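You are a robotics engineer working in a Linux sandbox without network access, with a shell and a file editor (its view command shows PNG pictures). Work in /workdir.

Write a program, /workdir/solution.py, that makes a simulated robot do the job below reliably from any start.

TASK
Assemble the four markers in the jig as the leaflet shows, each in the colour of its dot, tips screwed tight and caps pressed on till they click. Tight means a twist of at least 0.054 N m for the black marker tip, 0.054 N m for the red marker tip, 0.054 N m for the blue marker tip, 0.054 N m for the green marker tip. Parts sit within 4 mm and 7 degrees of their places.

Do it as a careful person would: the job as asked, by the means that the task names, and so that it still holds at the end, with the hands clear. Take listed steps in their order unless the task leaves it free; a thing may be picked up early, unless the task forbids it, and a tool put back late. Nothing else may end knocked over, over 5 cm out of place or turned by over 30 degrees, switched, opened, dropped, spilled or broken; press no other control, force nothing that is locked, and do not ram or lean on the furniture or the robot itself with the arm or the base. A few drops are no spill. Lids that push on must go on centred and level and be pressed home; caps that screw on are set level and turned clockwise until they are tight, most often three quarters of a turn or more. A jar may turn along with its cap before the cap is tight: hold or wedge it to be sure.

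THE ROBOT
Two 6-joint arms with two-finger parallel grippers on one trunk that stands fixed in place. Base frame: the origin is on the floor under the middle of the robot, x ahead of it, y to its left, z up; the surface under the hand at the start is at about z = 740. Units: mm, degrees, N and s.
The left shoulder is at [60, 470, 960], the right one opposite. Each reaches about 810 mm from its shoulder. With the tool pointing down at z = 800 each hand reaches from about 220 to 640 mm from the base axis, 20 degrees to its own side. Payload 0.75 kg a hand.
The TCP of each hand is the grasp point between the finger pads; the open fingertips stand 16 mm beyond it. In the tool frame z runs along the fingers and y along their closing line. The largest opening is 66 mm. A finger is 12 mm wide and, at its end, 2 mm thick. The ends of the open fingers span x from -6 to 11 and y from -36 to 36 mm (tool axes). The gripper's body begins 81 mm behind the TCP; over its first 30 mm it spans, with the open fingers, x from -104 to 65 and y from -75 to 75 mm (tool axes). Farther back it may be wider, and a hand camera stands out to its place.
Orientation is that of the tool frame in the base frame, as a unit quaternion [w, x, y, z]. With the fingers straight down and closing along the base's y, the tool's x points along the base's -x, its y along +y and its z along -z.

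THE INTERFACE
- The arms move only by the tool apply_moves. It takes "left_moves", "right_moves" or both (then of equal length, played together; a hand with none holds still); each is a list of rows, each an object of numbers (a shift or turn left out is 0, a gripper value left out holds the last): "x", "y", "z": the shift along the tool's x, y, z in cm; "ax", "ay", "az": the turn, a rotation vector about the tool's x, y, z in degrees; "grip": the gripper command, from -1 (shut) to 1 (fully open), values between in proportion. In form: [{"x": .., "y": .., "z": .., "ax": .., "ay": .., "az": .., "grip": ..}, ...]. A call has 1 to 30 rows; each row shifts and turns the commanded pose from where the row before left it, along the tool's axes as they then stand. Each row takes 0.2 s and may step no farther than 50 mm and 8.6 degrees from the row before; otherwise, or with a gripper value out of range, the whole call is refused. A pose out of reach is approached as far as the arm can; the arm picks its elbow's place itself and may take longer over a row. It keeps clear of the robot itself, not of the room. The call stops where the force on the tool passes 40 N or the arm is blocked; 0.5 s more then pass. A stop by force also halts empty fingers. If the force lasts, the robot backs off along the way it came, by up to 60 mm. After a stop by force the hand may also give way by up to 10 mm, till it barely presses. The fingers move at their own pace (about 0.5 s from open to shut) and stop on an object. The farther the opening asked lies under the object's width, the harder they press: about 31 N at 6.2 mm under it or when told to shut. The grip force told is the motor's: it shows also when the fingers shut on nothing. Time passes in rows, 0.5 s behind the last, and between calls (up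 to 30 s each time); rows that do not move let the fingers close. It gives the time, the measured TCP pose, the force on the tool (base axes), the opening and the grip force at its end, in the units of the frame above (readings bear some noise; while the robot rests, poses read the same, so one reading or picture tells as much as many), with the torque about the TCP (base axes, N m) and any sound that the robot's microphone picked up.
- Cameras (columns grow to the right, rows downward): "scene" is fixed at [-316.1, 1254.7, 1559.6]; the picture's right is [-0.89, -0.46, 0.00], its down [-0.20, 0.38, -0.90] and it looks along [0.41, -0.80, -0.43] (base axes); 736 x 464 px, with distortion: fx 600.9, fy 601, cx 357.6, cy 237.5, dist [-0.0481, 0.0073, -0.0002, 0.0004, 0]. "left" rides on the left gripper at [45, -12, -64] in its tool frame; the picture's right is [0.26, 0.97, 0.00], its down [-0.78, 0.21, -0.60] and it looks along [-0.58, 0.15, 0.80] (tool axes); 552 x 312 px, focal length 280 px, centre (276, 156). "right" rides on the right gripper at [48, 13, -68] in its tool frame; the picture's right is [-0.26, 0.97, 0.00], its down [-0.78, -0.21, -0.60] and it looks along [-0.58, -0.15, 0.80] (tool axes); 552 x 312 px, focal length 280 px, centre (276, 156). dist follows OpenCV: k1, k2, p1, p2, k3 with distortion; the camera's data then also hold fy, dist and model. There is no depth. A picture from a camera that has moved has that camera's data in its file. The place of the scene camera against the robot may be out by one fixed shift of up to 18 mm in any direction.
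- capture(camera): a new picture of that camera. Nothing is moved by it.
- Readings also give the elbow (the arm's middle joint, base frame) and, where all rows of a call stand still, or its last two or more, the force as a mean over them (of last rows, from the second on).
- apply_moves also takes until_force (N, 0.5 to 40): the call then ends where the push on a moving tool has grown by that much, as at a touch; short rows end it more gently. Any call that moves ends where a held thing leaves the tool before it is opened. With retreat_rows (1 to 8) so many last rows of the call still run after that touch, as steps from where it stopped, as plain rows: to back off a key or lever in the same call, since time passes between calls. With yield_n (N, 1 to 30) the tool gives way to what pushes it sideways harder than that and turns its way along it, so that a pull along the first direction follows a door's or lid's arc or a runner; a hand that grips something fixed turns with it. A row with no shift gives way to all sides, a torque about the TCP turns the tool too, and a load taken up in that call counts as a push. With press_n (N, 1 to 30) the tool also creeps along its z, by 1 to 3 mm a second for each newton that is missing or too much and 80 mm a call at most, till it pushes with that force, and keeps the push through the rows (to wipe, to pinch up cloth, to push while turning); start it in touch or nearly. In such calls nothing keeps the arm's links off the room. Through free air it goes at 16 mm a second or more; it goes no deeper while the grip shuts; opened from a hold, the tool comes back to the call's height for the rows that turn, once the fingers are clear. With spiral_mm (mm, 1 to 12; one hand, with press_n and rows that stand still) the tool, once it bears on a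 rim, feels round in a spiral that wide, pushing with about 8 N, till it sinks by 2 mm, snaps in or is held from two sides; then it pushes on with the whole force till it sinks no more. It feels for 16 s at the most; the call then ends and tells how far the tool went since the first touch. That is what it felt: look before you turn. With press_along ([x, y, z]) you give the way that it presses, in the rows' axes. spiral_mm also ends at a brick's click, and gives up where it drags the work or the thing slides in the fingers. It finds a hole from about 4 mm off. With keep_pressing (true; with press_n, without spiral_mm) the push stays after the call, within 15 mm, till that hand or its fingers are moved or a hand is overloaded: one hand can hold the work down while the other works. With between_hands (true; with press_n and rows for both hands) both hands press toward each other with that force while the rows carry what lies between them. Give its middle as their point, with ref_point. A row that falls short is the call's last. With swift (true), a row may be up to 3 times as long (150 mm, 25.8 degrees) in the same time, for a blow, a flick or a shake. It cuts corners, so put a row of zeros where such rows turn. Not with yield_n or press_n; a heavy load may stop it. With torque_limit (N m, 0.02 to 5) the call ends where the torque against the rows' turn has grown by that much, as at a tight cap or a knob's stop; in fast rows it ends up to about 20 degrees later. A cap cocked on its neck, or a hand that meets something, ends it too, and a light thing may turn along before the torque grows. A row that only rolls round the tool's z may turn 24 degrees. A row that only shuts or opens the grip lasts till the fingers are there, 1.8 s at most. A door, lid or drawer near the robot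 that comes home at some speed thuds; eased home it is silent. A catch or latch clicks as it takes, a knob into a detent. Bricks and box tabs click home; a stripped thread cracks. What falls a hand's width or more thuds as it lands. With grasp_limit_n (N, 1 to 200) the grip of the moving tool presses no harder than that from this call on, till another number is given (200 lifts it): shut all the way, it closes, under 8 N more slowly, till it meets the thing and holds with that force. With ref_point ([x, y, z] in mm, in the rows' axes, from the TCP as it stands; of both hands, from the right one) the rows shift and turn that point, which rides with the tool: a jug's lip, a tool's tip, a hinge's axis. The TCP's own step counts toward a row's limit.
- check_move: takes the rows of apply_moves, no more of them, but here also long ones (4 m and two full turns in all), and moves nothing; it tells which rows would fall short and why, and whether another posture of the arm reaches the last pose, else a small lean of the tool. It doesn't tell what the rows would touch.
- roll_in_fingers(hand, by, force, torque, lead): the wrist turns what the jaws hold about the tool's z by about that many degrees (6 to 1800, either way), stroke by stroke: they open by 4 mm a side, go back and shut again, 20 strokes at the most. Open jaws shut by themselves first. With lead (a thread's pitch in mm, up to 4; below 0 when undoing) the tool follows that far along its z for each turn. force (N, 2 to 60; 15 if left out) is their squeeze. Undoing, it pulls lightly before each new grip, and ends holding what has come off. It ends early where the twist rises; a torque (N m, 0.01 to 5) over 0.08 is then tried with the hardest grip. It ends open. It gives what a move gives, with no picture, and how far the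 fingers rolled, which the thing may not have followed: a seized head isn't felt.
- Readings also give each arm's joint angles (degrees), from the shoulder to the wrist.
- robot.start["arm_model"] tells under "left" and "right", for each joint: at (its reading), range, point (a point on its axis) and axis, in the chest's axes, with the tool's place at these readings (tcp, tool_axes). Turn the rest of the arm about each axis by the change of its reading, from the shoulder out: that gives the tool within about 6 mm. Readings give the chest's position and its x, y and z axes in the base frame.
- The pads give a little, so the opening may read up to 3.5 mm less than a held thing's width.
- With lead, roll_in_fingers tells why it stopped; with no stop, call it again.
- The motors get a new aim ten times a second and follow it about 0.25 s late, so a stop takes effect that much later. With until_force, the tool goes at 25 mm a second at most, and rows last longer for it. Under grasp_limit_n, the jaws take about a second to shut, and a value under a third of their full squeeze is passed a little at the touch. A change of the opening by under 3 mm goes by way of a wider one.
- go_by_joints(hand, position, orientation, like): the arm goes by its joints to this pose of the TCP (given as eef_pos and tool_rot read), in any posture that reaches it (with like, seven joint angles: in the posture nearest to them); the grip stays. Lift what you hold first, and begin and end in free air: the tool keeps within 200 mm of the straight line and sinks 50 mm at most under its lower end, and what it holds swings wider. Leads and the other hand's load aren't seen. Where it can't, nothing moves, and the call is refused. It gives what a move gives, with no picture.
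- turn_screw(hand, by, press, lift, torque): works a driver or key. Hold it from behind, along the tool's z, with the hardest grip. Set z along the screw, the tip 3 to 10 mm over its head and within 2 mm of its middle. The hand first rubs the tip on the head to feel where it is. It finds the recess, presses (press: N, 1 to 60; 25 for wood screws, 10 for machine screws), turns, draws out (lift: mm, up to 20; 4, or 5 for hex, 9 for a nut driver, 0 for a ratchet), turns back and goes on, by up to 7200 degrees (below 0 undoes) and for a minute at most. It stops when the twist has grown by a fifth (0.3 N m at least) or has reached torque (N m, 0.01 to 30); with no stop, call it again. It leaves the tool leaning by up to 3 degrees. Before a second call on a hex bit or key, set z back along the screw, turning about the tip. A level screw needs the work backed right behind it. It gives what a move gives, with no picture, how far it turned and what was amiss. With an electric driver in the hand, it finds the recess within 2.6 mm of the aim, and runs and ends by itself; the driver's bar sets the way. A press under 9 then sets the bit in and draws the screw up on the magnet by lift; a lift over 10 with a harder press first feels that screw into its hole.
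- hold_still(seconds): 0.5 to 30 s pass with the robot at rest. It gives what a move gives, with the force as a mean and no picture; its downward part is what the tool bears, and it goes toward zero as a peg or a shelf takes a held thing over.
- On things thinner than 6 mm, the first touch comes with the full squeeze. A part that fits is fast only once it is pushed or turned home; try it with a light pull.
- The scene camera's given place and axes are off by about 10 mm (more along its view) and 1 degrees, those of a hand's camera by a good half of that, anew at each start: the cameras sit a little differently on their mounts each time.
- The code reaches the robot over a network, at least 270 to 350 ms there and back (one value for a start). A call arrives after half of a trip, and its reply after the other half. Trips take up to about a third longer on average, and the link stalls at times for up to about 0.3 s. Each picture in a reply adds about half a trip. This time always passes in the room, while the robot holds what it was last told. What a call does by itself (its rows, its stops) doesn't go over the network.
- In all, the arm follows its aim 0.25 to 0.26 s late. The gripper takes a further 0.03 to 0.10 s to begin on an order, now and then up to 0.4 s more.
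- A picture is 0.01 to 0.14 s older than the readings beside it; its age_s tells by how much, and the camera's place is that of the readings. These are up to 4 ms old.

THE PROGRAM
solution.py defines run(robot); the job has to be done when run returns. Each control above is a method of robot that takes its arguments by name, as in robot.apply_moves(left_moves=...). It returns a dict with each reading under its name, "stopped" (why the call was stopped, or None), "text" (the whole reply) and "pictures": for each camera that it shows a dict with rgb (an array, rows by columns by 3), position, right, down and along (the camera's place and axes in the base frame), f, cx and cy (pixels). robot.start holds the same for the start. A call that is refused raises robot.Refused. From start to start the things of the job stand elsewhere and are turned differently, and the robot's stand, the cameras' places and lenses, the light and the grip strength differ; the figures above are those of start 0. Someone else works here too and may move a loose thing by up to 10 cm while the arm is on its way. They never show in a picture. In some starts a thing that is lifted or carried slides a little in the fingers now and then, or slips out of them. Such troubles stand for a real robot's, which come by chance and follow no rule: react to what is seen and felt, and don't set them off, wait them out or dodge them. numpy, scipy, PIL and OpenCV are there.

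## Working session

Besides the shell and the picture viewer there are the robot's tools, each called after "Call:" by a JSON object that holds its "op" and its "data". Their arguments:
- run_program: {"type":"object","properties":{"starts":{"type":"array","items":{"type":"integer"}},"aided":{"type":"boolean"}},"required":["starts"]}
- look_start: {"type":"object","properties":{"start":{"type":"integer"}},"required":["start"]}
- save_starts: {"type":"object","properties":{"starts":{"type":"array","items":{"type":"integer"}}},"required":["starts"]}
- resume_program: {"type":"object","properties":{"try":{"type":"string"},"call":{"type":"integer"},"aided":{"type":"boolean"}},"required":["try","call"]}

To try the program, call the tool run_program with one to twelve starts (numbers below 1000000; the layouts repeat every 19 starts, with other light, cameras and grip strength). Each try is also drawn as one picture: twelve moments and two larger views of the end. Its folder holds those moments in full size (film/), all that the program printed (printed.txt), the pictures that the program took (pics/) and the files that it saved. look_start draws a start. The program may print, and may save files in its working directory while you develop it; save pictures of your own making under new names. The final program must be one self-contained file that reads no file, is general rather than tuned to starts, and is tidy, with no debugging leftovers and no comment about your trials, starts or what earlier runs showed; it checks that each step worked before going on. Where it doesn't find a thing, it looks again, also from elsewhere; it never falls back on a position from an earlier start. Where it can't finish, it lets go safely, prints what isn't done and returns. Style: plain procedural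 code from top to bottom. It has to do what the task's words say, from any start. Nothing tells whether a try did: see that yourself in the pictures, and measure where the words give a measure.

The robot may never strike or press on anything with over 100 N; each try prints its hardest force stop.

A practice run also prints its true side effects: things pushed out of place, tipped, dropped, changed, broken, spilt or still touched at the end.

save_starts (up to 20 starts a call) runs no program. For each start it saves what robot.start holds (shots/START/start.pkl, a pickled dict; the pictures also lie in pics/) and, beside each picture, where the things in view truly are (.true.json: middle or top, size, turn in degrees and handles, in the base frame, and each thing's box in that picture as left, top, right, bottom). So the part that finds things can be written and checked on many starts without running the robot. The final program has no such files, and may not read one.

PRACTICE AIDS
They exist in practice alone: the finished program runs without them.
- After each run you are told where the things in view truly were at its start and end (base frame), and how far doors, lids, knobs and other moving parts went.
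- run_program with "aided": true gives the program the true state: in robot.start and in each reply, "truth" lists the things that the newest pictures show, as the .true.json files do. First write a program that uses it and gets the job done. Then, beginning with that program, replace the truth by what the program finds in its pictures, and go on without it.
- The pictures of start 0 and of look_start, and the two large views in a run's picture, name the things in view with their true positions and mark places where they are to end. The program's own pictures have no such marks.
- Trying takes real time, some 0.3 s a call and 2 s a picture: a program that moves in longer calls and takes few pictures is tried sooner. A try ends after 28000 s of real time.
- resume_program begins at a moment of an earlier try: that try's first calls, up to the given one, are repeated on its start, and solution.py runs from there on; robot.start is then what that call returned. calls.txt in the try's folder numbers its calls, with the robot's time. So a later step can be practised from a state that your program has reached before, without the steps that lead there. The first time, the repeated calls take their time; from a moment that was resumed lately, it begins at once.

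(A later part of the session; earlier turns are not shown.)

```bash
cd /workdir && cat src/a_head.py src/b_kin.py src/c_vis.py
```

```text
"""Assemble four markers in their jig: barrels, ink cores, screwed tips, pressed caps.

Lengths are in mm and angles in degrees. A thing is a dict with its kind, its colour, the
middle of its foot "o" and its axes "R", whose z runs from the foot to the top.
"""
from itertools import product

import cv2
import numpy as np
from scipy.optimize import minimize
from scipy.spatial import cKDTree
from scipy.spatial.transform import Rotation

# ---------------------------------------------------------------- the kit

TABLE = 740.0
UP = np.array([0.0, 0.0, 1.0])
COLOURS = ("black", "red", "blue", "green")
PARTS = ("barrel", "core", "tip", "cap")

# Outlines of the round bodies as (height, radius, paint of the stretch that begins here).
AIR, INK, WHITE, GREY, DARK = range(5)
PROFILE = {
    "barrel": [(0, 0, INK), (0, 10.8, INK), (4, 11, WHITE), (56, 11.1, INK), (75, 11.1, WHITE),
               (78, 11.05, WHITE), (78, 8.6, DARK), (4, 8.6, DARK), (4, 0, AIR)],
    "core": [(0, 0, INK), (0, 7, INK), (86, 7, INK), (86, 0, AIR)],
    "tip": [(0, 0, DARK), (0, 10.7, INK), (19.9, 10.7, INK), (19.9, 8, WHITE), (30.2, 8.1, WHITE), (40, 4, WHITE),
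            (43, 4, WHITE), (43, 3, INK), (48.5, 2.8, INK), (52, 1, INK), (52, 0, AIR)],
    "cap": [(0, 0, INK), (0, 11.3, INK), (41, 11.1, INK), (41, 0, AIR)],
    "socket": [(16, 17, GREY), (42.4, 17, WHITE), (42.4, 12.8, DARK), (16, 11.5, DARK), (16, 0, AIR)],
    "dot": [(16.6, 8.4, INK), (16.6, 0, AIR)],
}
LENGTH = {"barrel": 78, "core": 86, "tip": 52, "cap": 41, "socket": 42, "dot": 17}
RADIUS = {"barrel": 11, "core": 7, "tip": 10.6, "cap": 11.5, "socket": 17, "dot": 8.4}
SOCKET_PITCH = 75.0
DOT_OFFSET = -31.1
RACK_FLOOR, RACK_TOP = 6.0, 18.0
# Heights over the table of a part's foot: where it meets its base, is let go and ends up.
MOUTH = {"barrel": 42, "core": 94, "tip": 106, "cap": 138}
RELEASE = {"barrel": 18, "core": 31, "tip": 96, "cap": 114}
SEAT = {"barrel": 16, "core": 20, "tip": 94, "cap": 114}
THREAD_TURN, THREAD_RISE = 900, 4.0
TIGHT = 0.054  # N m
WEDGE = 2.4  # N
# How high over its foot a part is held.
GRIP = {"barrel": 64, "core": 72, "tip": 13, "cap": 28}

# Places that tell the kinds apart, as (across, toward the camera, height): in the ink, free of
# ink (below it, above it, to either side) and in plain white or grey.
PROBES = {
    "barrel": ([(a, b, z) for z in (66, 61, 70) for a, b in ((0, 11), (-6, 9), (6, 9))],
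               [[(a, 12, 50) for a in (-4, 0, 4)], [(a, 9.4, 78) for a in (-3, 0, 3)],
                [(-15, 4, z) for z in (60, 66, 72)], [(15, 4, z) for z in (60, 66, 72)]],
               [(a, 9, z) for z in (12, 30, 48) for a in (-5, 5)] + [(-9.4, 0, 78), (9.4, 0, 78)]),
    "core": ([(a, 0, z) for z in (50, 20, 35, 65, 82) for a in (0, -3, 3)],
             [[(a, 11, -3) for a in (-3, 0, 3)], [(a, -10, 90) for a in (-3, 0, 3)],
              [(-10, 0, z) for z in (25, 50, 75)], [(10, 0, z) for z in (25, 50, 75)]], []),
    "tip": ([(a, b, z) for z in (11, 6, 16) for a, b in ((0, 10), (-6, 8), (6, 8))],
            [[(a, 14, -3) for a in (-4, 0, 4)], [(a, 5, 29) for a in (-2, 0, 2)],
             [(-14.5, 2, z) for z in (4, 10, 16)], [(14.5, 2, z) for z in (4, 10, 16)]],
            [(a, 5, z) for z in (27, 33) for a in (-3, 0, 3)]),
    "cap": ([(a, b, z) for b, z in ((0, 20), (7, 3), (3, 12), (-3, 29), (-7, 38)) for a in (0, -7, 7)],
            [[(a, 14.5, -3) for a in (-4, 0, 4)], [(a, -14.5, 44) for a in (-4, 0, 4)],
             [(-15, 0, z) for z in (8, 20, 33)], [(15, 0, z) for z in (8, 20, 33)]], []),
    "dot": ([(a, b, 16.6) for a, b in ((0, 0), (-5, 0), (5, 0), (0, -5), (0, 5))],
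            [[(a, b, 16.6)] * 3 for a, b in ((0, 12.5), (0, -12.5), (-12, 0), (12, 0))],
            [(a, b, 16.6) for a in (-9, 9) for b in (-9, 9)]),
}
SEEN = 0.5  # the share of its outline that has to fit for a thing to count as seen

# ---------------------------------------------------------------- the robot

SIDE = {"left": 1, "right": -1}
UPPER_ARM, FOREARM, HAND = 305.9, 300.0, 199.8
# A finger's edges as the hand camera sees them; y counts from the inner face of its tip.
FINGER_EDGES = np.array([[(14.1, 16.6, -16.2), (7.7, 2.5, 16)], [(7.7, 0, 16), (-2.1, 0, 16.1)],
                         [(-2.1, 0, 16.1), (-17.5, 4.3, -26.2)]])
FINGER_ROOT = np.array([(x, y, z) for x in (-30, 24) for y in (6, 28) for z in (-44, -58)])
# The gripper as balls (x, y, z, radius); the y of a finger's ball counts from its inner face.
FINGER_BALLS = np.array([(3, 1, 13, 4.5), (2, 4, 3, 7), (0, 8, -10, 11), (0, 12, -28, 16),
                         (12, 15, -48, 14), (-12, 15, -48, 14)])
BODY_BALLS = np.array([(0, y, -75, 20) for y in (-60, -30, 0, 30, 60)]
                      + [(56, -15, -84, 16), (56, 15, -84, 16), (-95, 0, -115, 32), (-50, 0, -105, 25),
                         (0, 0, -120, 35), (0, 0, -160, 35), (0, 0, -200, 40)])
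PAD = np.array([1.5, 0.0, 11.0])
HOVER = 60.0
ALL_ROUND = range(0, 360, 15)
LOWEST_JOINTS = np.array([-120, -80, 12, -173, 8, -173])
HIGHEST_JOINTS = np.array([120, 80.5, 160, 173, 125, 173])
JOINT_MARGIN = np.array([10, 1.5, 6, 20, 5, 5])
# Each joint's stiffness (N m for a radian), its friction (degrees), and how much it sags and
# how much more it rubs for each metre of the hand's lever.
STIFFNESS = np.array([43, 200, 200, 78, 37, 10.4])
FRICTION = np.array([0.12, 0.22, 0.33, 0.19, 0.24, 0.15])
SAG = np.array([0, 2.9, 1.1, 4.4, 4.0, 0])
RUB = np.array([0, 1.75, 0, 0, 0, 0])
# How far off may be: the camera's place and turn on the hand, the joints' zeros, the arm's foot.
CALIBRATION_SPREAD = np.array([6, 6, 6, 0.5, 0.5, 0.5, 2, 0.7, 0.7, 5, 1.5, 4, 3, 3, 3])
# Where the left hand looks from, as (x, y, z, heading, tilt); the right one mirrors it.
SURVEY_POSES = [(330, 340, 960, -35, 15), (520, 430, 1010, -90, 0), (280, 130, 1060, -55, 0), (330, 60, 930, -25, 0),
                (420, 130, 1010, 75, 0), (240, 90, 1060, -10, 0), (240, 250, 1060, -5, 0), (240, 400, 1060, 0, -5)]

ARMS = {"left": {}, "right": {}}
THINGS = {}
NOW = {}


# ---------------------------------------------------------------- geometry and kinematics

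def unit(v):
    return v / (np.linalg.norm(v, axis=-1, keepdims=True) + 1e-12)


def turn(*vector):
    return Rotation.from_rotvec(vector, degrees=True).as_matrix()


def angle_between(a, b):
    return np.degrees(np.arccos(np.clip(a @ b, -1, 1)))


def heading_of(v):
    return np.degrees(np.arctan2(v[1], v[0]))


def part_axes(bearing, lean):
    return turn(0, 0, bearing) @ turn(0, lean, 0)


def tool_axes(heading, tilt):
    """Fingers down, leaning toward the heading by the tilt, closing level."""
    return part_axes(heading, 180 - tilt)


def forward(hand, q):
    upper = turn(0, 0, q[0]) @ turn(0, q[1], 0)
    fore = upper @ turn(0, q[2], 0)
    R = fore @ turn(0, 0, q[3]) @ turn(0, q[4], 0) @ turn(0, 0, q[5])
    return ARMS[hand]["shoulder"] + UPPER_ARM * upper[:, 2] + FOREARM * fore[:, 2] + HAND * R[:, 2], R


def inverse(hand, p, R):
    """Joint angles for a tool pose; a pose out of reach comes out with a straight elbow."""
    wrist = p - HAND * R[:, 2] - ARMS[hand]["shoulder"]
    elbow = np.arccos(np.clip((wrist @ wrist - UPPER_ARM ** 2 - FOREARM ** 2) / (2 * UPPER_ARM * FOREARM), -1, 1))
    lean = (np.arctan2(np.hypot(*wrist[:2]), wrist[2])
            - np.arctan2(FOREARM * np.sin(elbow), UPPER_ARM + FOREARM * np.cos(elbow)))
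    q = np.degrees([np.arctan2(wrist[1], wrist[0]), lean, elbow])
    W = (turn(0, 0, q[0]) @ turn(0, q[1] + q[2], 0)).T @ R
    rolls = np.degrees([np.arctan2(W[1, 2], W[0, 2]), np.arctan2(W[2, 1], -W[2, 0])])
    return np.r_[q, rolls[0], angle_between(W[:, 2], UP), rolls[1]]


def true_pose(hand, q):
    """Where the tool truly is when the motors read q."""
    calibration = ARMS[hand]["calibration"]
    p, R = forward(hand, q + calibration[6:12])
    return p + calibration[12:], R


def joints_for(hand, p, R):
    """What the motors have to read for the tool to be truly at this pose."""
    calibration = ARMS[hand]["calibration"]
    return inverse(hand, p - calibration[12:], R) - calibration[6:12]


def read_pose(hand):
    w, x, y, z = NOW["reading"][hand + "_tool_rot"]
    return np.array(NOW["reading"][hand + "_eef_pos"], float), Rotation.from_quat([x, y, z, w]).as_matrix()


def joints(hand):
    return inverse(hand, *read_pose(hand))


def tool(hand):
    return true_pose(hand, joints(hand))


def opening(hand):
    return NOW["reading"][hand + "_grip_width"]


# ---------------------------------------------------------------- pictures

def camera_pose(picture):
    axes = np.array([picture["right"], picture["down"], picture["along"]]).T
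    return np.array(picture["position"], float), Rotation.from_matrix(axes).as_matrix()


def on_the_hand(view):
    """The view with its camera's place given in the tool frame."""
    arm = ARMS[view["hand"]]
    p, R = arm["mount"]
    return dict(view, p=p + arm["calibration"][:3], R=turn(*arm["calibration"][3:6]) @ R)


def place_camera(view):
    """Work out where the camera truly was and which pixels its fingers hide."""
    local = on_the_hand(view)
    p, R = view["tool"] = true_pose(view["hand"], view["q"])
    view["p"], view["R"] = p + R @ local["p"], R @ local["R"]
    free = np.ones(view["rgb"].shape[:2], np.float32)
    for side in (-1, 1):
        corners = (np.vstack([*FINGER_EDGES, FINGER_ROOT]) + [0, view["opening"] / 2, 0]) * [1, side, 1]
        cv2.fillConvexPoly(free, cv2.convexHull(project(local, corners).round().astype(np.int32)), 0)
    view["free"] = cv2.erode(free, np.ones((7, 7)), borderType=cv2.BORDER_CONSTANT, borderValue=0)


def make_view(hand, picture):
    mount_p, mount_R = ARMS[hand]["mount"]
    p, R = camera_pose(picture)
    R = R @ mount_R.T
    rgb = np.asarray(picture["rgb"], np.float32)
    view = dict(hand=hand, q=inverse(hand, p - R @ mount_p, R), opening=opening(hand), f=picture["f"],
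                centre=np.array([picture["cx"], picture["cy"]]) - 0.5, rgb=cv2.GaussianBlur(rgb, (0, 0), 0.7),
                light=cv2.GaussianBlur(((rgb / 255 + 0.055) / 1.055) ** 2.4, (0, 0), 0.7))
    place_camera(view)
    return view


def table_colour(views):
    """The colour that the bare table has in these pictures of one camera."""
    spots = table_grid(20, TABLE, (280, 600), (-480, 480))
    seen = np.vstack([sample(v["rgb"], project(v, spots))[sample(v["free"], project(v, spots)) > 0.9] for v in views])
    return np.median(seen[seen[:, 1] > np.median(seen[:, 1])], axis=0)


def sort_colours(view):
    """Rate each pixel for every paint from 0 to 1, judged against the table's colour."""
    level = (view["rgb"] + 8) / (ARMS[view["hand"]]["table"] + 8)
    red, blue = np.log(level[..., 0] / level[..., 1]), np.log(level[..., 2] / level[..., 1])
    bright = level.max(axis=2)
    warm = red + 0.5 * blue
    dull = np.minimum(0.24 - abs(warm - 0.02), 0.36 - blue) / 0.1
    like = dict(red=(warm - 0.22) / 0.2, green=(-warm - 0.14) / 0.2, blue=np.minimum(blue - 0.23, 0.5 - warm) / 0.17,
                black=np.minimum((0.52 - bright) / 0.17, dull),
                plain=np.minimum.reduce([(blue - 0.015) / 0.035, dull, (bright - 0.25) / 0.15]),
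                wood=np.minimum.reduce([(red - blue - 0.2) / 0.1, dull, (bright - 0.35) / 0.15]),
                table=np.minimum((0.07 - np.hypot(red, blue)) / 0.03, (bright - 0.4) / 0.2))
    view["like"] = {name: np.clip(value, 0, 1).astype(np.float32) for name, value in like.items()}


def project(view, points):
    local = (points - view["p"]) @ view["R"]
    return local[..., :2] / np.maximum(local[..., 2:], 1) * view["f"] + view["centre"]


def sample(image, pixels):
    flat = np.clip(pixels, -5, 5000).reshape(-1, 2).astype(np.float32)
    grid = np.resize(flat, (len(flat) // 1024 + 1, 1024, 2))
    values = cv2.remap(image, grid, None, cv2.INTER_LINEAR, borderMode=cv2.BORDER_REPLICATE)
    return values.reshape(-1, *image.shape[2:])[:len(flat)].reshape(pixels.shape[:-1] + image.shape[2:])


def table_grid(step, z, x_range=(200, 820), y_range=(-720, 720)):
    x, y = np.meshgrid(np.arange(*x_range, step), np.arange(*y_range, step))
    return np.c_[x.ravel(), y.ravel(), np.full(x.size, z)]


# ---------------------------------------------------------------- finding things

def rate(views, kind, colour, feet, axis=UP):
    """How well a body with its foot at each of these places agrees with the views, 0 to 1."""
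    ink, clear, plain = PROBES[kind]
    probes = np.vstack([ink, *clear] + ([plain] if plain else []))
    total, weights = np.zeros(len(feet)), np.zeros(len(feet))
    for view in views:
        across = np.cross(axis, unit(view["p"] - feet - axis * ink[0][2]))
        axes = np.stack(np.broadcast_arrays(unit(across), np.cross(unit(across), axis), axis), axis=1)
        pixels = project(view, feet[:, None] + probes @ axes)
        like = sample(view["like"][colour], pixels)
        score = like[:, :len(ink)].mean(axis=1) ** 2
        score *= (1 - 0.8 * like[:, len(ink):len(ink) + 12].reshape(-1, 4, 3).mean(axis=2)).prod(axis=1)
        if plain:
            score *= 0.2 + 0.8 * sample(view["like"]["plain"], pixels[:, -len(plain):]).mean(axis=1)
        weight = (sample(view["free"], pixels).mean(axis=1) > 0.9) * (0.1 + np.linalg.norm(across, axis=1))
        total += weight * score
        weights += weight
    return total / (weights + 0.05 * min(len(views), 6))


def best_places(views, kind, colour, feet, axis=UP, count=1):
    """The best of these places for a body, as (rating, foot), no two of them close together."""
    middles = feet + axis * PROBES[kind][0][0][2]
    inked = np.zeros(len(feet), bool)
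    for view in views:
        pixels = project(view, middles + PROBES[kind][0][0][1] * unit(np.cross(np.cross(axis, view["p"] - middles), axis)))
        inked |= sample(view["like"][colour] * view["free"], pixels) > 0.5
    feet = np.vstack([feet[:1], feet[inked]])
    ratings = rate(views, kind, colour, feet, axis)
    found = []
    for _ in range(count):
        found.append((ratings.max(), feet[ratings.argmax()]))
        ratings = ratings * (np.linalg.norm(feet - found[-1][1], axis=1) > 20)
    return found


def new_thing(kind, colour, foot, R=np.eye(3)):
    return dict(kind=kind, colour=colour, o=np.array(foot, float), R=R)


def bodies_of(thing):
    """The round bodies that make up a thing."""
    if thing["kind"] != "jig":
        return [thing]
    return [new_thing(kind, colour, thing["o"] + thing["R"] @ [(i - 1.5) * SOCKET_PITCH, y, 0], thing["R"])
            for kind, y in (("socket", 0), ("dot", DOT_OFFSET)) for i, colour in enumerate(COLOURS)]


def share(views, paint, points):
    """How much each point shows this paint, as a mean over the views that see it."""
    total, weights = 0, 1e-3
    for view in views:
        pixels = project(view, points)
        free = sample(view["free"], pixels)
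        total, weights = total + free * sample(view["like"][paint], pixels), weights + free
    return total / weights


def find_jig(views):
    """The jig, from its row of dots and its grey plate; None if it does not show."""
    turns = np.array([turn(0, 0, yaw) for yaw in np.arange(0, 360, 1.0)])
    dots = np.array([[(i - 1.5) * SOCKET_PITCH, DOT_OFFSET, 0] for i in range(4)])
    plate = np.array([(x, y, 16) for x in (-140, -75, 0, 75, 140) for y in (-36, 0, 36)])
    best, jig = 0.15, None
    for dot, colour in list(zip(dots, COLOURS))[1:]:
        for _, foot in best_places(views, "dot", colour, table_grid(3, TABLE), count=3):
            middles = foot - turns @ dot
            rating = np.mean([rate(views, "dot", c, middles + turns @ d) for d, c in zip(dots, COLOURS)], axis=0)
            rating *= share(views, "plain", middles[:, None] + plate @ turns.transpose(0, 2, 1)).mean(axis=1) ** 2
            if rating.max() > best:
                best, jig = rating.max(), new_thing("jig", None, middles[rating.argmax()], turns[rating.argmax()])
    return jig


# ---------------------------------------------------------------- measuring by edges

def paints_seen(view, bodies, pixels):
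    """Cast a ray through each pixel: the paint that it meets first, and on which body."""
    rays = np.c_[(pixels - view["centre"]) / view["f"], np.ones(len(pixels))] @ view["R"].T
    nearest, paint, owner = np.full(len(rays), np.inf), np.full(len(rays), AIR), np.full(len(rays), -1)
    for index, body in enumerate(bodies):
        eye, d = (view["p"] - body["o"]) @ body["R"], rays @ body["R"] + 1e-9
        dd, de, ee = (d[:, :2] ** 2).sum(axis=1), d[:, :2] @ eye[:2], eye[:2] @ eye[:2]
        profile = PROFILE[body["kind"]]
        for (z0, r0, surface), (z1, r1, _) in zip(profile, profile[1:]):
            if z0 == z1:
                t = (z0 - eye[2]) / d[:, 2]
                squared = dd * t * t + 2 * de * t + ee
                hits = [(t, (squared - r0 ** 2) * (squared - r1 ** 2) <= 0)]
            else:
                slope = (r1 - r0) / (z1 - z0)
                r = r0 + slope * (eye[2] - z0)
                a, b = dd - (slope * d[:, 2]) ** 2, de - r * slope * d[:, 2]
                root = np.sqrt(np.maximum(b * b - a * (ee - r * r), 0))
                hits = [(t, (root > 0) & (abs(eye[2] + t * d[:, 2] - (z0 + z1) / 2) <= abs(z1 - z0) / 2))
                        for t in ((-b - root) / a, (-b + root) / a)]
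            for t, hit in hits:
                hit &= (t > 0) & (t < nearest)
                nearest[hit], paint[hit], owner[hit] = t[hit], surface, index
    return paint, owner


def outline(view, body):
    """Points on a body's rings and flanks, each with the way that the line runs there."""
    eye = (view["p"] - body["o"]) @ body["R"]
    profile = PROFILE[body["kind"]]
    points, ways = [], []
    for (z0, r0, _), (z1, r1, _) in zip(profile, profile[1:]):
        a = np.linspace(0, 2 * np.pi, int(13 * r0 ** 0.5), endpoint=False)
        points.append(np.c_[r0 * np.cos(a), r0 * np.sin(a), z0 + 0 * a])
        ways.append(np.c_[-np.sin(a), np.cos(a), 0 * a])
        grazing = (r0 + (r1 - r0) / max(z1 - z0, 1) * (eye[2] - z0)) / (np.hypot(*eye[:2]) + 1e-9)
        if z1 > z0 + 2 and abs(grazing) < 1:
            for a in np.arctan2(eye[1], eye[0]) + np.array([-1, 1]) * np.arccos(grazing):
                ends = [np.array([r * np.cos(a), r * np.sin(a), z]) for z, r in ((z0, r0), (z1, r1))]
                points.append(np.linspace(*ends, int((z1 - z0) / 2) + 3)[1:-1])
                ways.append(np.tile(unit(ends[1] - ends[0]), (len(points[-1]), 1)))
    return np.vstack(points) @ body["R"].T + body["o"], np.vstack(ways) @ body["R"].T


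def pixel_gradient(view, points, normals):
    """How many pixels each point moves along its normal for a mm along each axis."""
    local = (points - view["p"]) @ view["R"]
    along = -(normals * local[:, :2]).sum(axis=1) / local[:, 2]
    return (np.c_[normals, along] * view["f"] / local[:, 2:]) @ view["R"].T


def nearest_step(view, pixels, normals, reach, rise):
    """Along each normal, the offset of the likeliest edge and its weight; rise rates the step."""
    t = np.arange(-reach - 2, reach + 2.01, 0.5)
    lines = pixels[:, None] + t[:, None] * normals[:, None]
    light = sample(view["light"], lines)
    steep = np.linalg.norm(light[:, 6:-2] - light[:, 2:-6], axis=2)
    level, tone = rise(lines), np.log(sample(view["rgb"], lines) + 30)
    contrast = np.clip(np.linalg.norm(tone[:, 7:-1] - tone[:, 1:-7], axis=2) / 0.25, 0, 0.35)
    rating = np.clip(level[:, 8:] - level[:, :-8], contrast, 1) * sample(view["free"], lines[:, 4:-4])
    before, here, after = steep[:, :-2], steep[:, 1:-1], steep[:, 2:]
    rating, t = rating[:, 1:-1] * ((here >= before) & (here > after)), t[5:-5]
    best = np.arange(len(pixels)), np.argmax(rating * here ** 0.25 * np.exp(-0.5 * (t / reach) ** 2), axis=1)
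    nudge = np.clip(0.5 * (before - after)[best] / ((before - 2 * here + after)[best] - 1e-9), -1, 1)
    return t[best[1]] + 0.5 * nudge, np.where(rating[best] > 0.25, rating[best], 0)


def measure_edges(view, thing, others, reach):
    """Where a thing's visible edges lie in a view: points, gradients, offsets and weights."""
    own = bodies_of(thing)
    bodies = own + [body for other in others for body in bodies_of(other)]
    points, ways = (np.vstack(column) for column in zip(*[outline(view, body) for body in own]))
    pixels = project(view, points)
    normals = unit(project(view, points + 0.1 * ways) - pixels)[:, ::-1] * [1, -1]
    shown = sample(view["free"], pixels) > 0.9
    points, pixels, normals = points[shown], pixels[shown], normals[shown]
    beside = np.vstack([pixels + step * normals for step in (-2, -0.2, 0.2, 2)])
    paint, owner = (seen.reshape(4, -1) for seen in paints_seen(view, bodies, beside))
    clean = (paint[0] == paint[1]) & (paint[1] != paint[2]) & (paint[2] == paint[3])
    clean &= ((owner[1:3] >= 0) & (owner[1:3] < len(own))).any(axis=0)
    points, pixels, normals, paint, owner = points[clean], pixels[clean], normals[clean], paint[1:3, clean], owner[1:3, clean]
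    colour = np.array([body["colour"] for body in bodies])[owner]

    def rise(lines):
        shade = np.array([0, 0, 2, 0, -2])[paint]
        brightness = np.log(sample(view["rgb"], lines).mean(axis=2) + 8) / 0.3
        level = np.sign(shade[1] - shade[0])[:, None] * brightness
        bare = (paint == AIR).any(axis=0) & (thing["kind"] != "jig")
        level[bare] = np.sign(shade[1] - shade[0])[bare, None] * sample(view["like"]["plain"], lines[bare])
        level[(paint == INK).any(axis=0)] = 0
        for name in COLOURS:
            inked = ((paint == INK) & (colour == name)).astype(float)
            like = sample(view["like"][name], lines) / 0.4 if name != "black" else -brightness
            level += (inked[1] - inked[0])[:, None] * like
        return level

    return (points, pixel_gradient(view, points, normals), *nearest_step(view, pixels, normals, reach, rise))


def motion_gradient(points, gradient, pivot):
    """Gradient for a shift (mm) and a turn (degrees) about the pivot."""
    return np.c_[gradient, np.radians(np.cross(points - pivot, gradient))]


def robust_step(J, offsets, weights, scale, spread, strayed):
    """Least squares that shrugs off outliers and is drawn back by how far it has strayed."""
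    step = np.zeros(J.shape[1])
    pull = (4 * scale / np.maximum(spread, 1e-3)) ** 2
    for _ in range(6):
        w = weights / (1 + ((offsets - J @ step) / scale) ** 2) ** 1.5
        step = np.linalg.solve(J.T @ (w[:, None] * J) + np.diag(pull), J.T @ (w * offsets) - pull * strayed)
    return step


def shift_thing(thing, step, pivot):
    thing["o"] = pivot + step[:3] + turn(*step[3:]) @ (thing["o"] - pivot)
    thing["R"] = turn(*step[3:]) @ thing["R"]


def point_on(thing, height):
    return thing["o"] + height * thing["R"][:, 2]


def middle_of(part):
    return point_on(part, LENGTH[part["kind"]] / 2)


def refine(views, thing, others, spread, reaches):
    """A copy of the thing moved onto its edges, and the share of its outline that fits there."""
    thing, strayed = dict(thing), np.zeros(6)
    for reach in reaches:
        pivot = point_on(thing, GRIP.get(thing["kind"], 0))
        pixels = max(2, round(reach * views[-1]["f"] / np.linalg.norm(pivot - views[-1]["p"])))
        edges = [measure_edges(view, thing, others, pixels) for view in views]
        points, gradient, offsets, weights = (np.concatenate(column) for column in zip(*edges))
        J = motion_gradient(points, gradient, pivot)
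        step = robust_step(J, offsets, weights, pixels / 3, np.array(spread), strayed)
        shift_thing(thing, step, pivot)
        strayed += step
    return thing, np.sum((weights > 0) & (abs(offsets - J @ step) < 1.2)) / max(len(points), 20 * len(views))


# ---------------------------------------------------------------- calibration

def finger_lines(local):
    """Points on the fingers' edges, their pixels and the normals that lead off the fingers."""
    points, normals = [], []
    for side in (-1, 1):
        for ends, count in zip((FINGER_EDGES + [0, local["opening"] / 2, 0]) * [1, side, 1], (25, 8, 25)):
            points.append(ends[0] + np.linspace(0.12, 0.9, count)[:, None] * (ends[1] - ends[0]))
            way = unit(np.diff(project(local, ends), axis=0)[0])
            normals.append(np.tile(side * way[::-1] * [-1, 1], (count, 1)))
    return np.vstack(points), project(local, np.vstack(points)), np.vstack(normals)


def finger_view(views):
    """One picture of a hand's fingers with the room washed out, and a first fit of the mount."""
    arm = ARMS[views[0]["hand"]]
    view = dict(views[0], **{key: np.percentile([v[key] for v in views], 75, axis=0).astype(np.float32)
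                             for key in ("rgb", "light")})
    view["room"] = np.clip((view["rgb"].mean(axis=2) / arm["table"].mean() - 0.25) / 0.3, 0, 1)
    for blur in (20, 10, 4):
        room = cv2.GaussianBlur(view["room"], (0, 0), blur)

        def misfit(shift):
            _, pixels, normals = finger_lines(dict(view, p=arm["mount"][0] + shift, R=arm["mount"][1]))
            return (sample(room, pixels - blur * normals) - sample(room, pixels + blur * normals)).sum()

        first = arm["calibration"][:3] + np.vstack([np.zeros(3), 3 * np.eye(3)])
        arm["calibration"][:3] = minimize(misfit, first[0], method="Nelder-Mead",
                                          options=dict(initial_simplex=first, xatol=0.1, fatol=0.1)).x
    return view


def adjust_all(views, finger_views, things, measure, scale):
    """One step that moves the arms' calibration and the things to fit all views."""
    columns = {"left": 0, "right": 15}
    blocks = []
    for view in finger_views:
        local = on_the_hand(view)
        points, pixels, normals = finger_lines(local)
        local["free"] = np.ones_like(view["room"])
        offsets, weights = nearest_step(local, pixels, normals, 6, lambda lines: 2 * sample(view["room"], lines))
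        J = np.zeros((len(points), 30 + 6 * len(things)))
        J[:, columns[view["hand"]]:][:, :6] = -motion_gradient(points, pixel_gradient(local, points, normals), local["p"])
        blocks.append((J, offsets, weights))
    for view in views:
        calibration = ARMS[view["hand"]]["calibration"]
        effect = np.zeros((6, 15))
        for k in range(15):
            calibration[k] += 0.01
            p, R = true_pose(view["hand"], view["q"])
            local = on_the_hand(view)
            effect[:3, k] = (p + R @ local["p"] - view["p"]) / 0.01
            effect[3:, k] = Rotation.from_matrix(R @ local["R"] @ view["R"].T).as_rotvec(degrees=True) / 0.01
            calibration[k] -= 0.01
        for index, thing in enumerate(things):
            points, gradient, offsets, weights = measure(view, thing)
            J = np.zeros((len(points), 30 + 6 * len(things)))
            J[:, columns[view["hand"]]:][:, :15] = -motion_gradient(points, gradient, view["p"]) @ effect
            J[:, 30 + 6 * index:][:, :6] = motion_gradient(points, gradient, thing["o"])
            blocks.append((J, offsets, weights))
    J, offsets, weights = (np.concatenate(column) for column in zip(*blocks))
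    spread = np.r_[CALIBRATION_SPREAD, CALIBRATION_SPREAD, np.tile([300, 300, 0, 0, 0, 20], len(things))]
    strayed = np.r_[ARMS["left"]["calibration"], ARMS["right"]["calibration"], np.zeros(6 * len(things))]
    step = robust_step(J, offsets, weights, scale, spread * max(1, scale / 1.5), strayed)
    for hand, first in columns.items():
        ARMS[hand]["calibration"] += step[first:first + 15]
    for thing, motion in zip(things, step[30:].reshape(-1, 6)):
        shift_thing(thing, motion, thing["o"])
    for view in views:
        place_camera(view)


def resting_height(kind):
    return TABLE + RACK_FLOOR * (kind == "core")


def calibrate_roughly(views, finger_views):
    """Tie the views together by the coloured parts and dots that each shows on its own."""
    marks = []
    for kind in PARTS + ("dot",):
        for colour in COLOURS[1:]:
            found = [(view, *best_places([view], kind, colour, table_grid(4, resting_height(kind)))[0]) for view in views]
            found = [(view, rating, foot) for view, rating, foot in found if rating > 0.45]
            if len(found) > 1:
                feet = np.array([foot for _, _, foot in found])
                support = np.exp(-np.linalg.norm(feet[:, None] - feet, axis=2) / 30) @ [rating ** 2 for _, rating, _ in found]
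                mark = new_thing(kind, colour, feet[support.argmax()] + UP * PROBES[kind][0][0][2])
                mark["pixels"] = {id(view): (project(view, foot + UP * PROBES[kind][0][0][2]), rating) for view, rating, foot in found}
                marks.append(mark)

    def measure(view, mark):
        pixel, rating = mark["pixels"].get(id(view), (project(view, mark["o"]), 0))
        points = np.array([mark["o"]] * 2)
        return points, pixel_gradient(view, points, np.eye(2)), pixel - project(view, mark["o"]), np.full(2, 10 * rating)

    for scale in (30, 20, 12, 8, 5, 3, 2):
        adjust_all(views, finger_views, marks, measure, scale)


def calibrate_finely(views, finger_views):
    things = list(THINGS.values())
    for reach in (5, 4, 3, 2):
        def measure(view, thing):
            return measure_edges(view, thing, neighbours(thing), reach)

        adjust_all(views, finger_views, things, measure, reach / 3)


def neighbours(thing):
    """The things near enough to hide some of this one."""
    return [other for other in THINGS.values() if (other["kind"], other["colour"]) != (thing["kind"], thing["colour"])
            and not other.get("lost") and np.linalg.norm(other["o"] - thing["o"]) < (220 if "jig" in (thing["kind"], other["kind"]) else 130)]
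```

```bash
cd /workdir && cat src/d_move.py src/e_look.py src/f_plan.py
```

```text
# ---------------------------------------------------------------- room to move

def points_of(thing):
    """Points all over a thing's outside."""
    points = []
    for body in bodies_of(thing):
        length, radius = LENGTH[body["kind"]], RADIUS[body["kind"]]
        shell = [(radius * np.cos(a), radius * np.sin(a), z)
                 for a in np.arange(8) * np.pi / 4 for z in np.linspace(length, 0, length // 10)]
        points.append(body["o"] + shell @ body["R"].T)
    if thing["kind"] == "jig":
        points.append(thing["o"] + table_grid(7.5, 16, (-150, 151), (-45, 46)) @ thing["R"].T)
    return np.vstack(points)


def obstacles(*spared, coming=()):
    """All that is or will be on the table but for the spared things, and the robot's own platform."""
    points = [points_of(thing) for thing in (*THINGS.values(), *coming)
              if not thing.get("lost") and all(thing is not other for other in spared)]
    return cKDTree(np.vstack(points + [NOW["racks"], NOW["leaflet"], table_grid(15, 834, (100, 161))]))


def gripper_balls(p, R, width, held=None):
    """Middles and radii of the balls that fill the gripper and the part that it holds."""
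    fingers = FINGER_BALLS + [0, width / 2, 0, 0]
    balls = [fingers, fingers * [1, -1, 1, 1], BODY_BALLS]
    if held:
        radius = RADIUS[held["kind"]]
        balls += [np.r_[point_on(held, z), radius] for z in np.linspace(radius, LENGTH[held["kind"]] - radius, 5)]
    balls = np.vstack(balls)
    return p + balls[:, :3] @ R.T, balls[:, 3]


def clearance(room, p, R, width, held=None):
    middles, radii = gripper_balls(p, R, width, held)
    over_table = np.where(radii < 8, 99, middles[:, 2] - TABLE)
    return (np.minimum(room.query(middles)[0], over_table) - radii).min()


def reachable(hand, p, R):
    q = joints_for(hand, p, R)
    return np.all((q > LOWEST_JOINTS + JOINT_MARGIN) & (q < HIGHEST_JOINTS - JOINT_MARGIN))


def within_reach(hand, p, R):
    """The place drawn toward the shoulder as far as the arm needs."""
    wrist = p - HAND * R[:, 2] - ARMS[hand]["shoulder"] - ARMS[hand]["calibration"][12:]
    excess = np.hypot(*wrist[:2]) - np.sqrt(598 ** 2 - wrist[2] ** 2)
    return p - max(excess, 0) * unit(wrist * [1, 1, 0])


# ---------------------------------------------------------------- moving

def send(hand, rows):
    """Play rows; False where the robot stopped on the way."""
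    for first in range(0, len(rows), 30):
        reading = NOW["reading"] = NOW["robot"].apply_moves(**{hand + "_moves": rows[first:first + 30]})
        NOW["heard"] += str(reading.get("heard", ""))
        if reading["stopped"] or any("out of reach" in name for name in reading):
            ARMS[hand].update(aim=read_pose(hand), doubt=1)
            return False
    return True


def command(hand, aims):
    """Turn aims for the joints into rows and play them."""
    rows = []
    for q in aims:
        p0, R0 = ARMS[hand]["aim"]
        allowed = np.clip(q, LOWEST_JOINTS, HIGHEST_JOINTS)
        allowed[1] -= (allowed[2] - q[2]) / 2
        p, R = ARMS[hand]["aim"] = forward(hand, allowed)
        spin = Rotation.from_matrix(R0.T @ R).as_rotvec(degrees=True)
        only_rolls = np.allclose(np.r_[p - p0, spin[:2]], 0, atol=1e-6)
        count = int(max(np.linalg.norm(p - p0) / 48, np.linalg.norm(spin) / (23 if only_rolls else 8.4))) + 1
        for i in range(count):
            row = np.r_[(p - p0) @ R0 @ turn(*spin * i / count) / 10, spin] / count
            rows.append(dict(zip(("x", "y", "z", "ax", "ay", "az"), row.round(5).tolist())))
    return send(hand, rows)


def set_jaws(hand, width):
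    return send(hand, [{"grip": float(np.clip(width / 33 - 1, -1, 1))}])


def levers(hand, q, depth):
    """How many metres a point on the tool's axis moves for a radian of each joint."""
    places = np.array([p + depth * R[:, 2] for p, R in (forward(hand, q + step) for step in 0.01 * np.eye(7, 6))])
    return (places[:6] - places[6]) / np.radians(0.01) / 1000


def aim_for(hand, q, step=0, force=(0, 0, 0)):
    """The aim that brings the soft joints to q by this last step while the pads exert a force."""
    weight = levers(hand, q, -100)[:, 2]
    strain = np.degrees(levers(hand, q, PAD[2]) @ force / STIFFNESS)
    way = np.clip(step / 0.1 + np.clip(strain / 0.1, -1, 1), -1, 1)
    return q + SAG * weight + strain + (FRICTION + RUB * abs(weight)) * way


def follow(hand, path, free=True):
    """Lead the joints along a path; in free air, learn from where they come to rest."""
    steps = np.diff([joints(hand), *path], axis=0) * min(len(path), 3)
    aims = [aim_for(hand, q, step) for q, step in zip(path, steps)]
    rest = aim_for(hand, path[-1])
    if not command(hand, aims + [aims[-1]] * 2 + [rest]):
        return False
    if free and reachable(hand, *true_pose(hand, path[-1])):
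        doubt = ARMS[hand]["doubt"]
        miss = np.clip(path[-1] - joints(hand), -4 * doubt, 4 * doubt)
        ARMS[hand].update(aim=forward(hand, rest - doubt * miss), doubt=max(doubt / 2, 0.25))
    return True


def glide(hand, p, R, pace=15, free=True):
    """Go straight to a true pose, so many mm a row."""
    p0, R0 = tool(hand)
    spin = Rotation.from_matrix(R @ R0.T).as_rotvec(degrees=True)
    count = int(max(np.linalg.norm(p - p0) / pace, np.linalg.norm(spin) / 7)) + 1
    shares = np.arange(1, count + 1) / count
    return follow(hand, [joints_for(hand, p0 + (p - p0) * s, turn(*spin * s) @ R0) for s in shares], free)


def settle(hand, p, R, point=PAD, tolerance=1.2):
    """Correct until this point of the tool is where the pose has it; False if something is in the way."""
    for attempt in range(8):
        here, axes = tool(hand)
        miss = here + axes @ point - p - R @ point
        if np.hypot(*miss[:2]) < tolerance * 1.1 ** attempt and abs(miss[2]) < 1.2 + tolerance:
            break
        if attempt > 2 and np.linalg.norm(miss) > 7 or not glide(hand, p, R):
            return False
    return True


def draw_back(hand):
    p, R = tool(hand)
    glide(hand, within_reach(hand, p - HOVER * R[:, 2], R), R, 12)


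def travel(hand, p, R):
    """Go to a pose by a way that leads over everything on the table and keeps off the leaflet."""
    held = ARMS[hand]["held"]
    floor = 20 + max([TABLE + 95] + [point_on(part, LENGTH[part["kind"]])[2]
                                     for part in THINGS.values() if part.get("fitted")])
    leaflet = cKDTree(NOW["leaflet"])
    (p0, R0), q0, q1 = tool(hand), joints(hand), joints_for(hand, p, R)
    wrist0, wrist1 = p0 - HAND * R0[:, 2], p - HAND * R[:, 2]
    stops = [q0]
    for s in np.linspace(0, 1, int(max(np.linalg.norm(p - p0) / 40, abs(q1 - q0).max() / 15)) + 2):
        shoulder_to_elbow = joints_for(hand, wrist0 + s * (wrist1 - wrist0) + HAND * R[:, 2], R)[:3]
        here, axes = true_pose(hand, np.r_[shoulder_to_elbow, q0[3:] + s * (q1 - q0)[3:]])
        middles, radii = gripper_balls(here, axes, opening(hand), held)
        here = within_reach(hand, here + UP * max(0, floor - (middles[:, 2] - radii).min()), axes)
        for _ in range(20):
            if 0 < s < 1 and clearance(leaflet, here, axes, opening(hand), held) < 25:
                here = here - [10, 0, 0]
        stops.append(joints_for(hand, here, axes))
    stops = np.array(stops + [q1])
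    poses = [forward(hand, q) for q in stops]
    rows = np.cumsum([0] + [max(np.linalg.norm(b[0] - a[0]) / 30, Rotation.from_matrix(b[1] @ a[1].T).magnitude() * 8)
                            for a, b in zip(poses, poses[1:])])
    times = np.r_[min(0.4, rows[-1]), np.arange(1.2, rows[-1] - 1.0, 1.0), np.maximum(rows[-1] - [0.6, 0.2, 0], 0.4)]
    return follow(hand, np.array([np.interp(times, rows, column) for column in stops.T]).T)


def park(hand):
    p, R = np.array([280.0, 460 * SIDE[hand], 1050]), tool_axes(0, 0)
    if np.linalg.norm(tool(hand)[0] - p) > 40:
        travel(hand, p, R)


def other_hand(hand):
    return "left" if hand == "right" else "right"


# ---------------------------------------------------------------- looking around

def look(hand):
    view = ARMS[hand]["view"] = make_view(hand, NOW["robot"].capture(camera=hand)["pictures"][hand])
    if "table" in ARMS[hand]:
        sort_colours(view)
    return view


def survey_views(hand):
    """Views over the table, each round of them from slightly different places."""
    park(other_hand(hand))
    set_jaws(hand, 66)
    views, aside = [], (0, -1, 1)[ARMS[hand]["rounds"] % 3]
    ARMS[hand]["rounds"] += 1
    for x, y, z, heading, tilt in SURVEY_POSES:
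        R = tool_axes((heading + 25 * aside) * SIDE[hand], tilt)
        travel(hand, np.array([x, (y + 20 * abs(aside)) * SIDE[hand], z], float), R)
        views.append(look(hand))
    return views


def find_leaflet(views):
    """Points on the leaflet, which leans back from a straight foot line beyond the bare table."""
    grid = table_grid(5, TABLE, (400, 1000), (-600, 600))
    plain, bare = (share(views, paint, grid).reshape(240, 120).astype(np.float32) for paint in ("plain", "table"))
    feet = table_grid(6, TABLE, (520, 800), (-300, 300))
    along = np.linspace(-200, 200, 11)
    probes = [(plain, [(x, y, 0) for x in (7, 14) for y in along]),
              (1 - bare, [(x, y, 0) for x in (60, 120) for y in along[2:-2]]),
              (bare, [(-8, y, 0) for y in along] + [(0, y, 0) for y in (-235, -222, 222, 235)])]
    best, foot, R = 0, None, None
    for axes in (turn(0, 0, yaw) for yaw in range(-30, 31, 2)):
        rating = np.prod([sample(image, ((feet[:, None] + points @ axes.T)[..., :2] - [400, -600]) / 5).mean(axis=1)
                          for image, points in probes], axis=0)
        if rating.max() >= best:
            best, foot, R = rating.max(), feet[rating.argmax()], axes
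    return foot + table_grid(12, 0, (0, 320), (-216, 217)) @ (R @ turn(0, -60, 0)).T


def find_racks(views):
    grid = table_grid(6, TABLE + RACK_TOP, (230, 800), (-660, 660))
    return grid[share(views, "wood", grid) > 0.5]


def find_bare_table(views):
    """Spots near the middle that have bare table all around."""
    spots = table_grid(15, TABLE, (260, 600), (-400, 401))
    around = spots[:, None] + table_grid(20, 0, (-20, 21), (-20, 21))
    return spots[share(views, "table", around).min(axis=1) > 0.4]


def survey():
    """Look over the table with both hands, calibrate them on what they see and find everything;
    False where the jig does not show."""
    views, finger_views = [], []
    for hand, arm in ARMS.items():
        own = survey_views(hand)
        arm["table"] = table_colour(own)
        finger_views.append(finger_view(own))
        for view in own:
            place_camera(view)
            sort_colours(view)
        views += own
    calibrate_roughly(views, finger_views)
    jig = find_jig(views)
    if not jig:
        return False
    THINGS["jig", None] = jig
    for kind in PARTS:
        for colour in COLOURS:
            rating, foot = best_places(views, kind, colour, table_grid(3, resting_height(kind)))[0]
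            THINGS[kind, colour] = dict(new_thing(kind, colour, foot), lost=rating < 0.25, fitted=False, fast=False, turned=0)
    calibrate_finely(views, finger_views)
    NOW.update(leaflet=find_leaflet(views), racks=find_racks(views), bare=find_bare_table(views))
    return True


def wake(robot):
    NOW.update(robot=robot, reading=robot.start, heard="", leaflet=np.zeros((0, 3)))
    THINGS.clear()
    for hand, arm in ARMS.items():
        p, R = read_pose(hand)
        camera_p, camera_R = camera_pose(robot.start["pictures"][hand])
        arm.clear()
        arm.update(shoulder=np.array(robot.start["chest position"]) + [60, 470 * SIDE[hand], 0],
                   mount=((camera_p - p) @ R, R.T @ camera_R), calibration=np.zeros(15), doubt=0.5, rounds=0, held=None)
        arm["aim"] = forward(hand, aim_for(hand, joints(hand)))


# ---------------------------------------------------------------- planning

def seat_of(part):
    """The part as it has to stand in the jig."""
    jig = THINGS["jig", None]
    offset = [(COLOURS.index(part["colour"]) - 1.5) * SOCKET_PITCH, 0, SEAT[part["kind"]]]
    return new_thing(part["kind"], part["colour"], jig["o"] + jig["R"] @ offset)


def marker(colour):
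    """The parts that are in this colour's socket."""
    return [THINGS[kind, colour] for kind in PARTS if THINGS[kind, colour].get("fitted")]


def jaw_width(kind):
    return 2 * RADIUS[kind] + 16


def grip_place(part, R):
    """Where the TCP is when the pads hold a part."""
    return np.maximum(point_on(part, GRIP[part["kind"]]), [-np.inf, -np.inf, TABLE + 10]) - R @ PAD


def best_stance(hand, room, part, pitch, limit=np.inf):
    """The best way to hold a part with its axis at this angle to the fingers: (cost, tool axes)."""
    lean, bearing = angle_between(part["R"][:, 2], UP), heading_of(part["R"][:, 2])
    stances = [(bearing, pitch - lean), (bearing + 180, pitch + lean)]
    if not 8 < lean < 172:
        stances = [(heading, pitch if lean < 90 else pitch % 360 - 180) for heading in ALL_ROUND]
    rise = UP * (MOUTH[part["kind"]] - SEAT[part["kind"]] + 22 if part.get("fitted") else 35)
    best = np.inf, None
    for heading, tilt in stances:
        if abs(tilt) > 70 or (tilt / 12) ** 2 > limit:
            continue
        R = tool_axes(heading, tilt)
        p = grip_place(part, R)
        if all(reachable(hand, p + shift, R) for shift in (0, rise, -HOVER * R[:, 2])):
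            gap = min(clearance(room, p + shift, R, jaw_width(part["kind"]))
                      for shift in (0, rise, -HOVER / 2 * R[:, 2], -HOVER * R[:, 2]))
            q = joints_for(hand, p + rise, R)
            cost = np.sum(np.square([tilt / 12, max(0, 16 - gap) / 3, max(0, 44 - q[2]) / 7, q[3] / 50, q[5] / 90]))
            if gap > 1 and cost < best[0]:
                best = cost, R
    return best


def plan_carry(part, goal, coming=()):
    """How to take a part and bring it into the goal's pose: (cost, hand, axes to take, axes to put)."""
    itself = THINGS[part["kind"], part["colour"]]
    room = obstacles(itself, coming=coming)
    room_at_goal = obstacles(itself, *marker(part["colour"])) if goal.get("fitted") else room
    best = np.inf, None, None, None
    for pitch in sorted(range(-160, 161, 5), key=abs):
        for hand in ARMS:
            take = best_stance(hand, room, part, pitch, best[0])
            if take[0] < best[0]:
                put = best_stance(hand, room_at_goal, goal, pitch, best[0] - take[0])
                if take[0] + put[0] < best[0]:
                    best = take[0] + put[0], hand, take[1], put[1]
    return best


def rests_for(part):
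    """Poses for a part on the bare table near both arms, standing ones first, the best first."""
    spots, kind = NOW["bare"], part["kind"]
    room = obstacles(THINGS[kind, part["colour"]]).query(spots + 20 * UP)[0]
    farthest = np.max([np.linalg.norm((spots - arm["shoulder"])[:, :2], axis=1) for arm in ARMS.values()], axis=0)
    cost = np.where(room > 30, np.maximum(farthest, 560) / 2 - np.minimum(room, 70), np.inf)
    standing, lying = [], []
    while len(standing) < 8 and np.isfinite(cost).any():
        best = cost.argmin()
        standing.append(new_thing(kind, part["colour"], spots[best]))
        for R in (part_axes(bearing, 90) for bearing in (120, 240) if room[best] > LENGTH[kind] / 2 + 12):
            lying.append(new_thing(kind, part["colour"], spots[best] + RADIUS[kind] * UP - LENGTH[kind] / 2 * R[:, 2], R))
        cost[np.linalg.norm(spots - spots[best], axis=1) < 40] = np.inf
    return standing, lying


def plan_move(part):
    """The next carry of a part, into the jig or to where it can be taken anew: (hand, take, put, goal)."""
    seat = dict(seat_of(part), fitted=True)
    cost, *direct = plan_carry(part, seat)
    standing, lying = rests_for(part)
    for rest in standing if cost > 18 else []:
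        first, *carry = plan_carry(part, rest)
        if first + 12 < cost and first + 12 + plan_carry(rest, seat)[0] < cost:
            return *carry, rest
    for rest in lying if cost == np.inf else []:
        first, *carry = plan_carry(part, rest)
        if first < cost and plan_carry(rest, standing[0])[0] < cost:
            return *carry, rest
    return *direct, seat


def stroke_pose(tip, heading, tilt):
    R = tool_axes(heading, tilt)
    return point_on(tip, GRIP["tip"]) - R @ (PAD * [tilt > 0, 1, 1]), R


def plan_strokes(tip):
    """The hand, the tilt and the falling headings for the longest clockwise strokes round a tip."""
    room = obstacles(*marker(tip["colour"]))
    best = np.inf, None, None, None
    for hand, arm in ARMS.items():
        for tilt in range(0, 66, 5):
            run, last = [], None
            for heading in heading_of(tip["o"] - arm["shoulder"]) - np.arange(-155, 156, 5):
                p, R = stroke_pose(tip, heading, tilt)
                q = joints_for(hand, p, R)
                good = reachable(hand, p, R) and q[2] > 26 and clearance(room, p, R, jaw_width("tip")) > 8
                run = (run if run and abs(q - last).max() < 20 else []) + [heading] if good else []
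                last = q
                if len(run) > 3 and 220 / len(run) + tilt / 6 < best[0]:
                    best = 220 / len(run) + tilt / 6, hand, tilt, run
    return best[1:]
```

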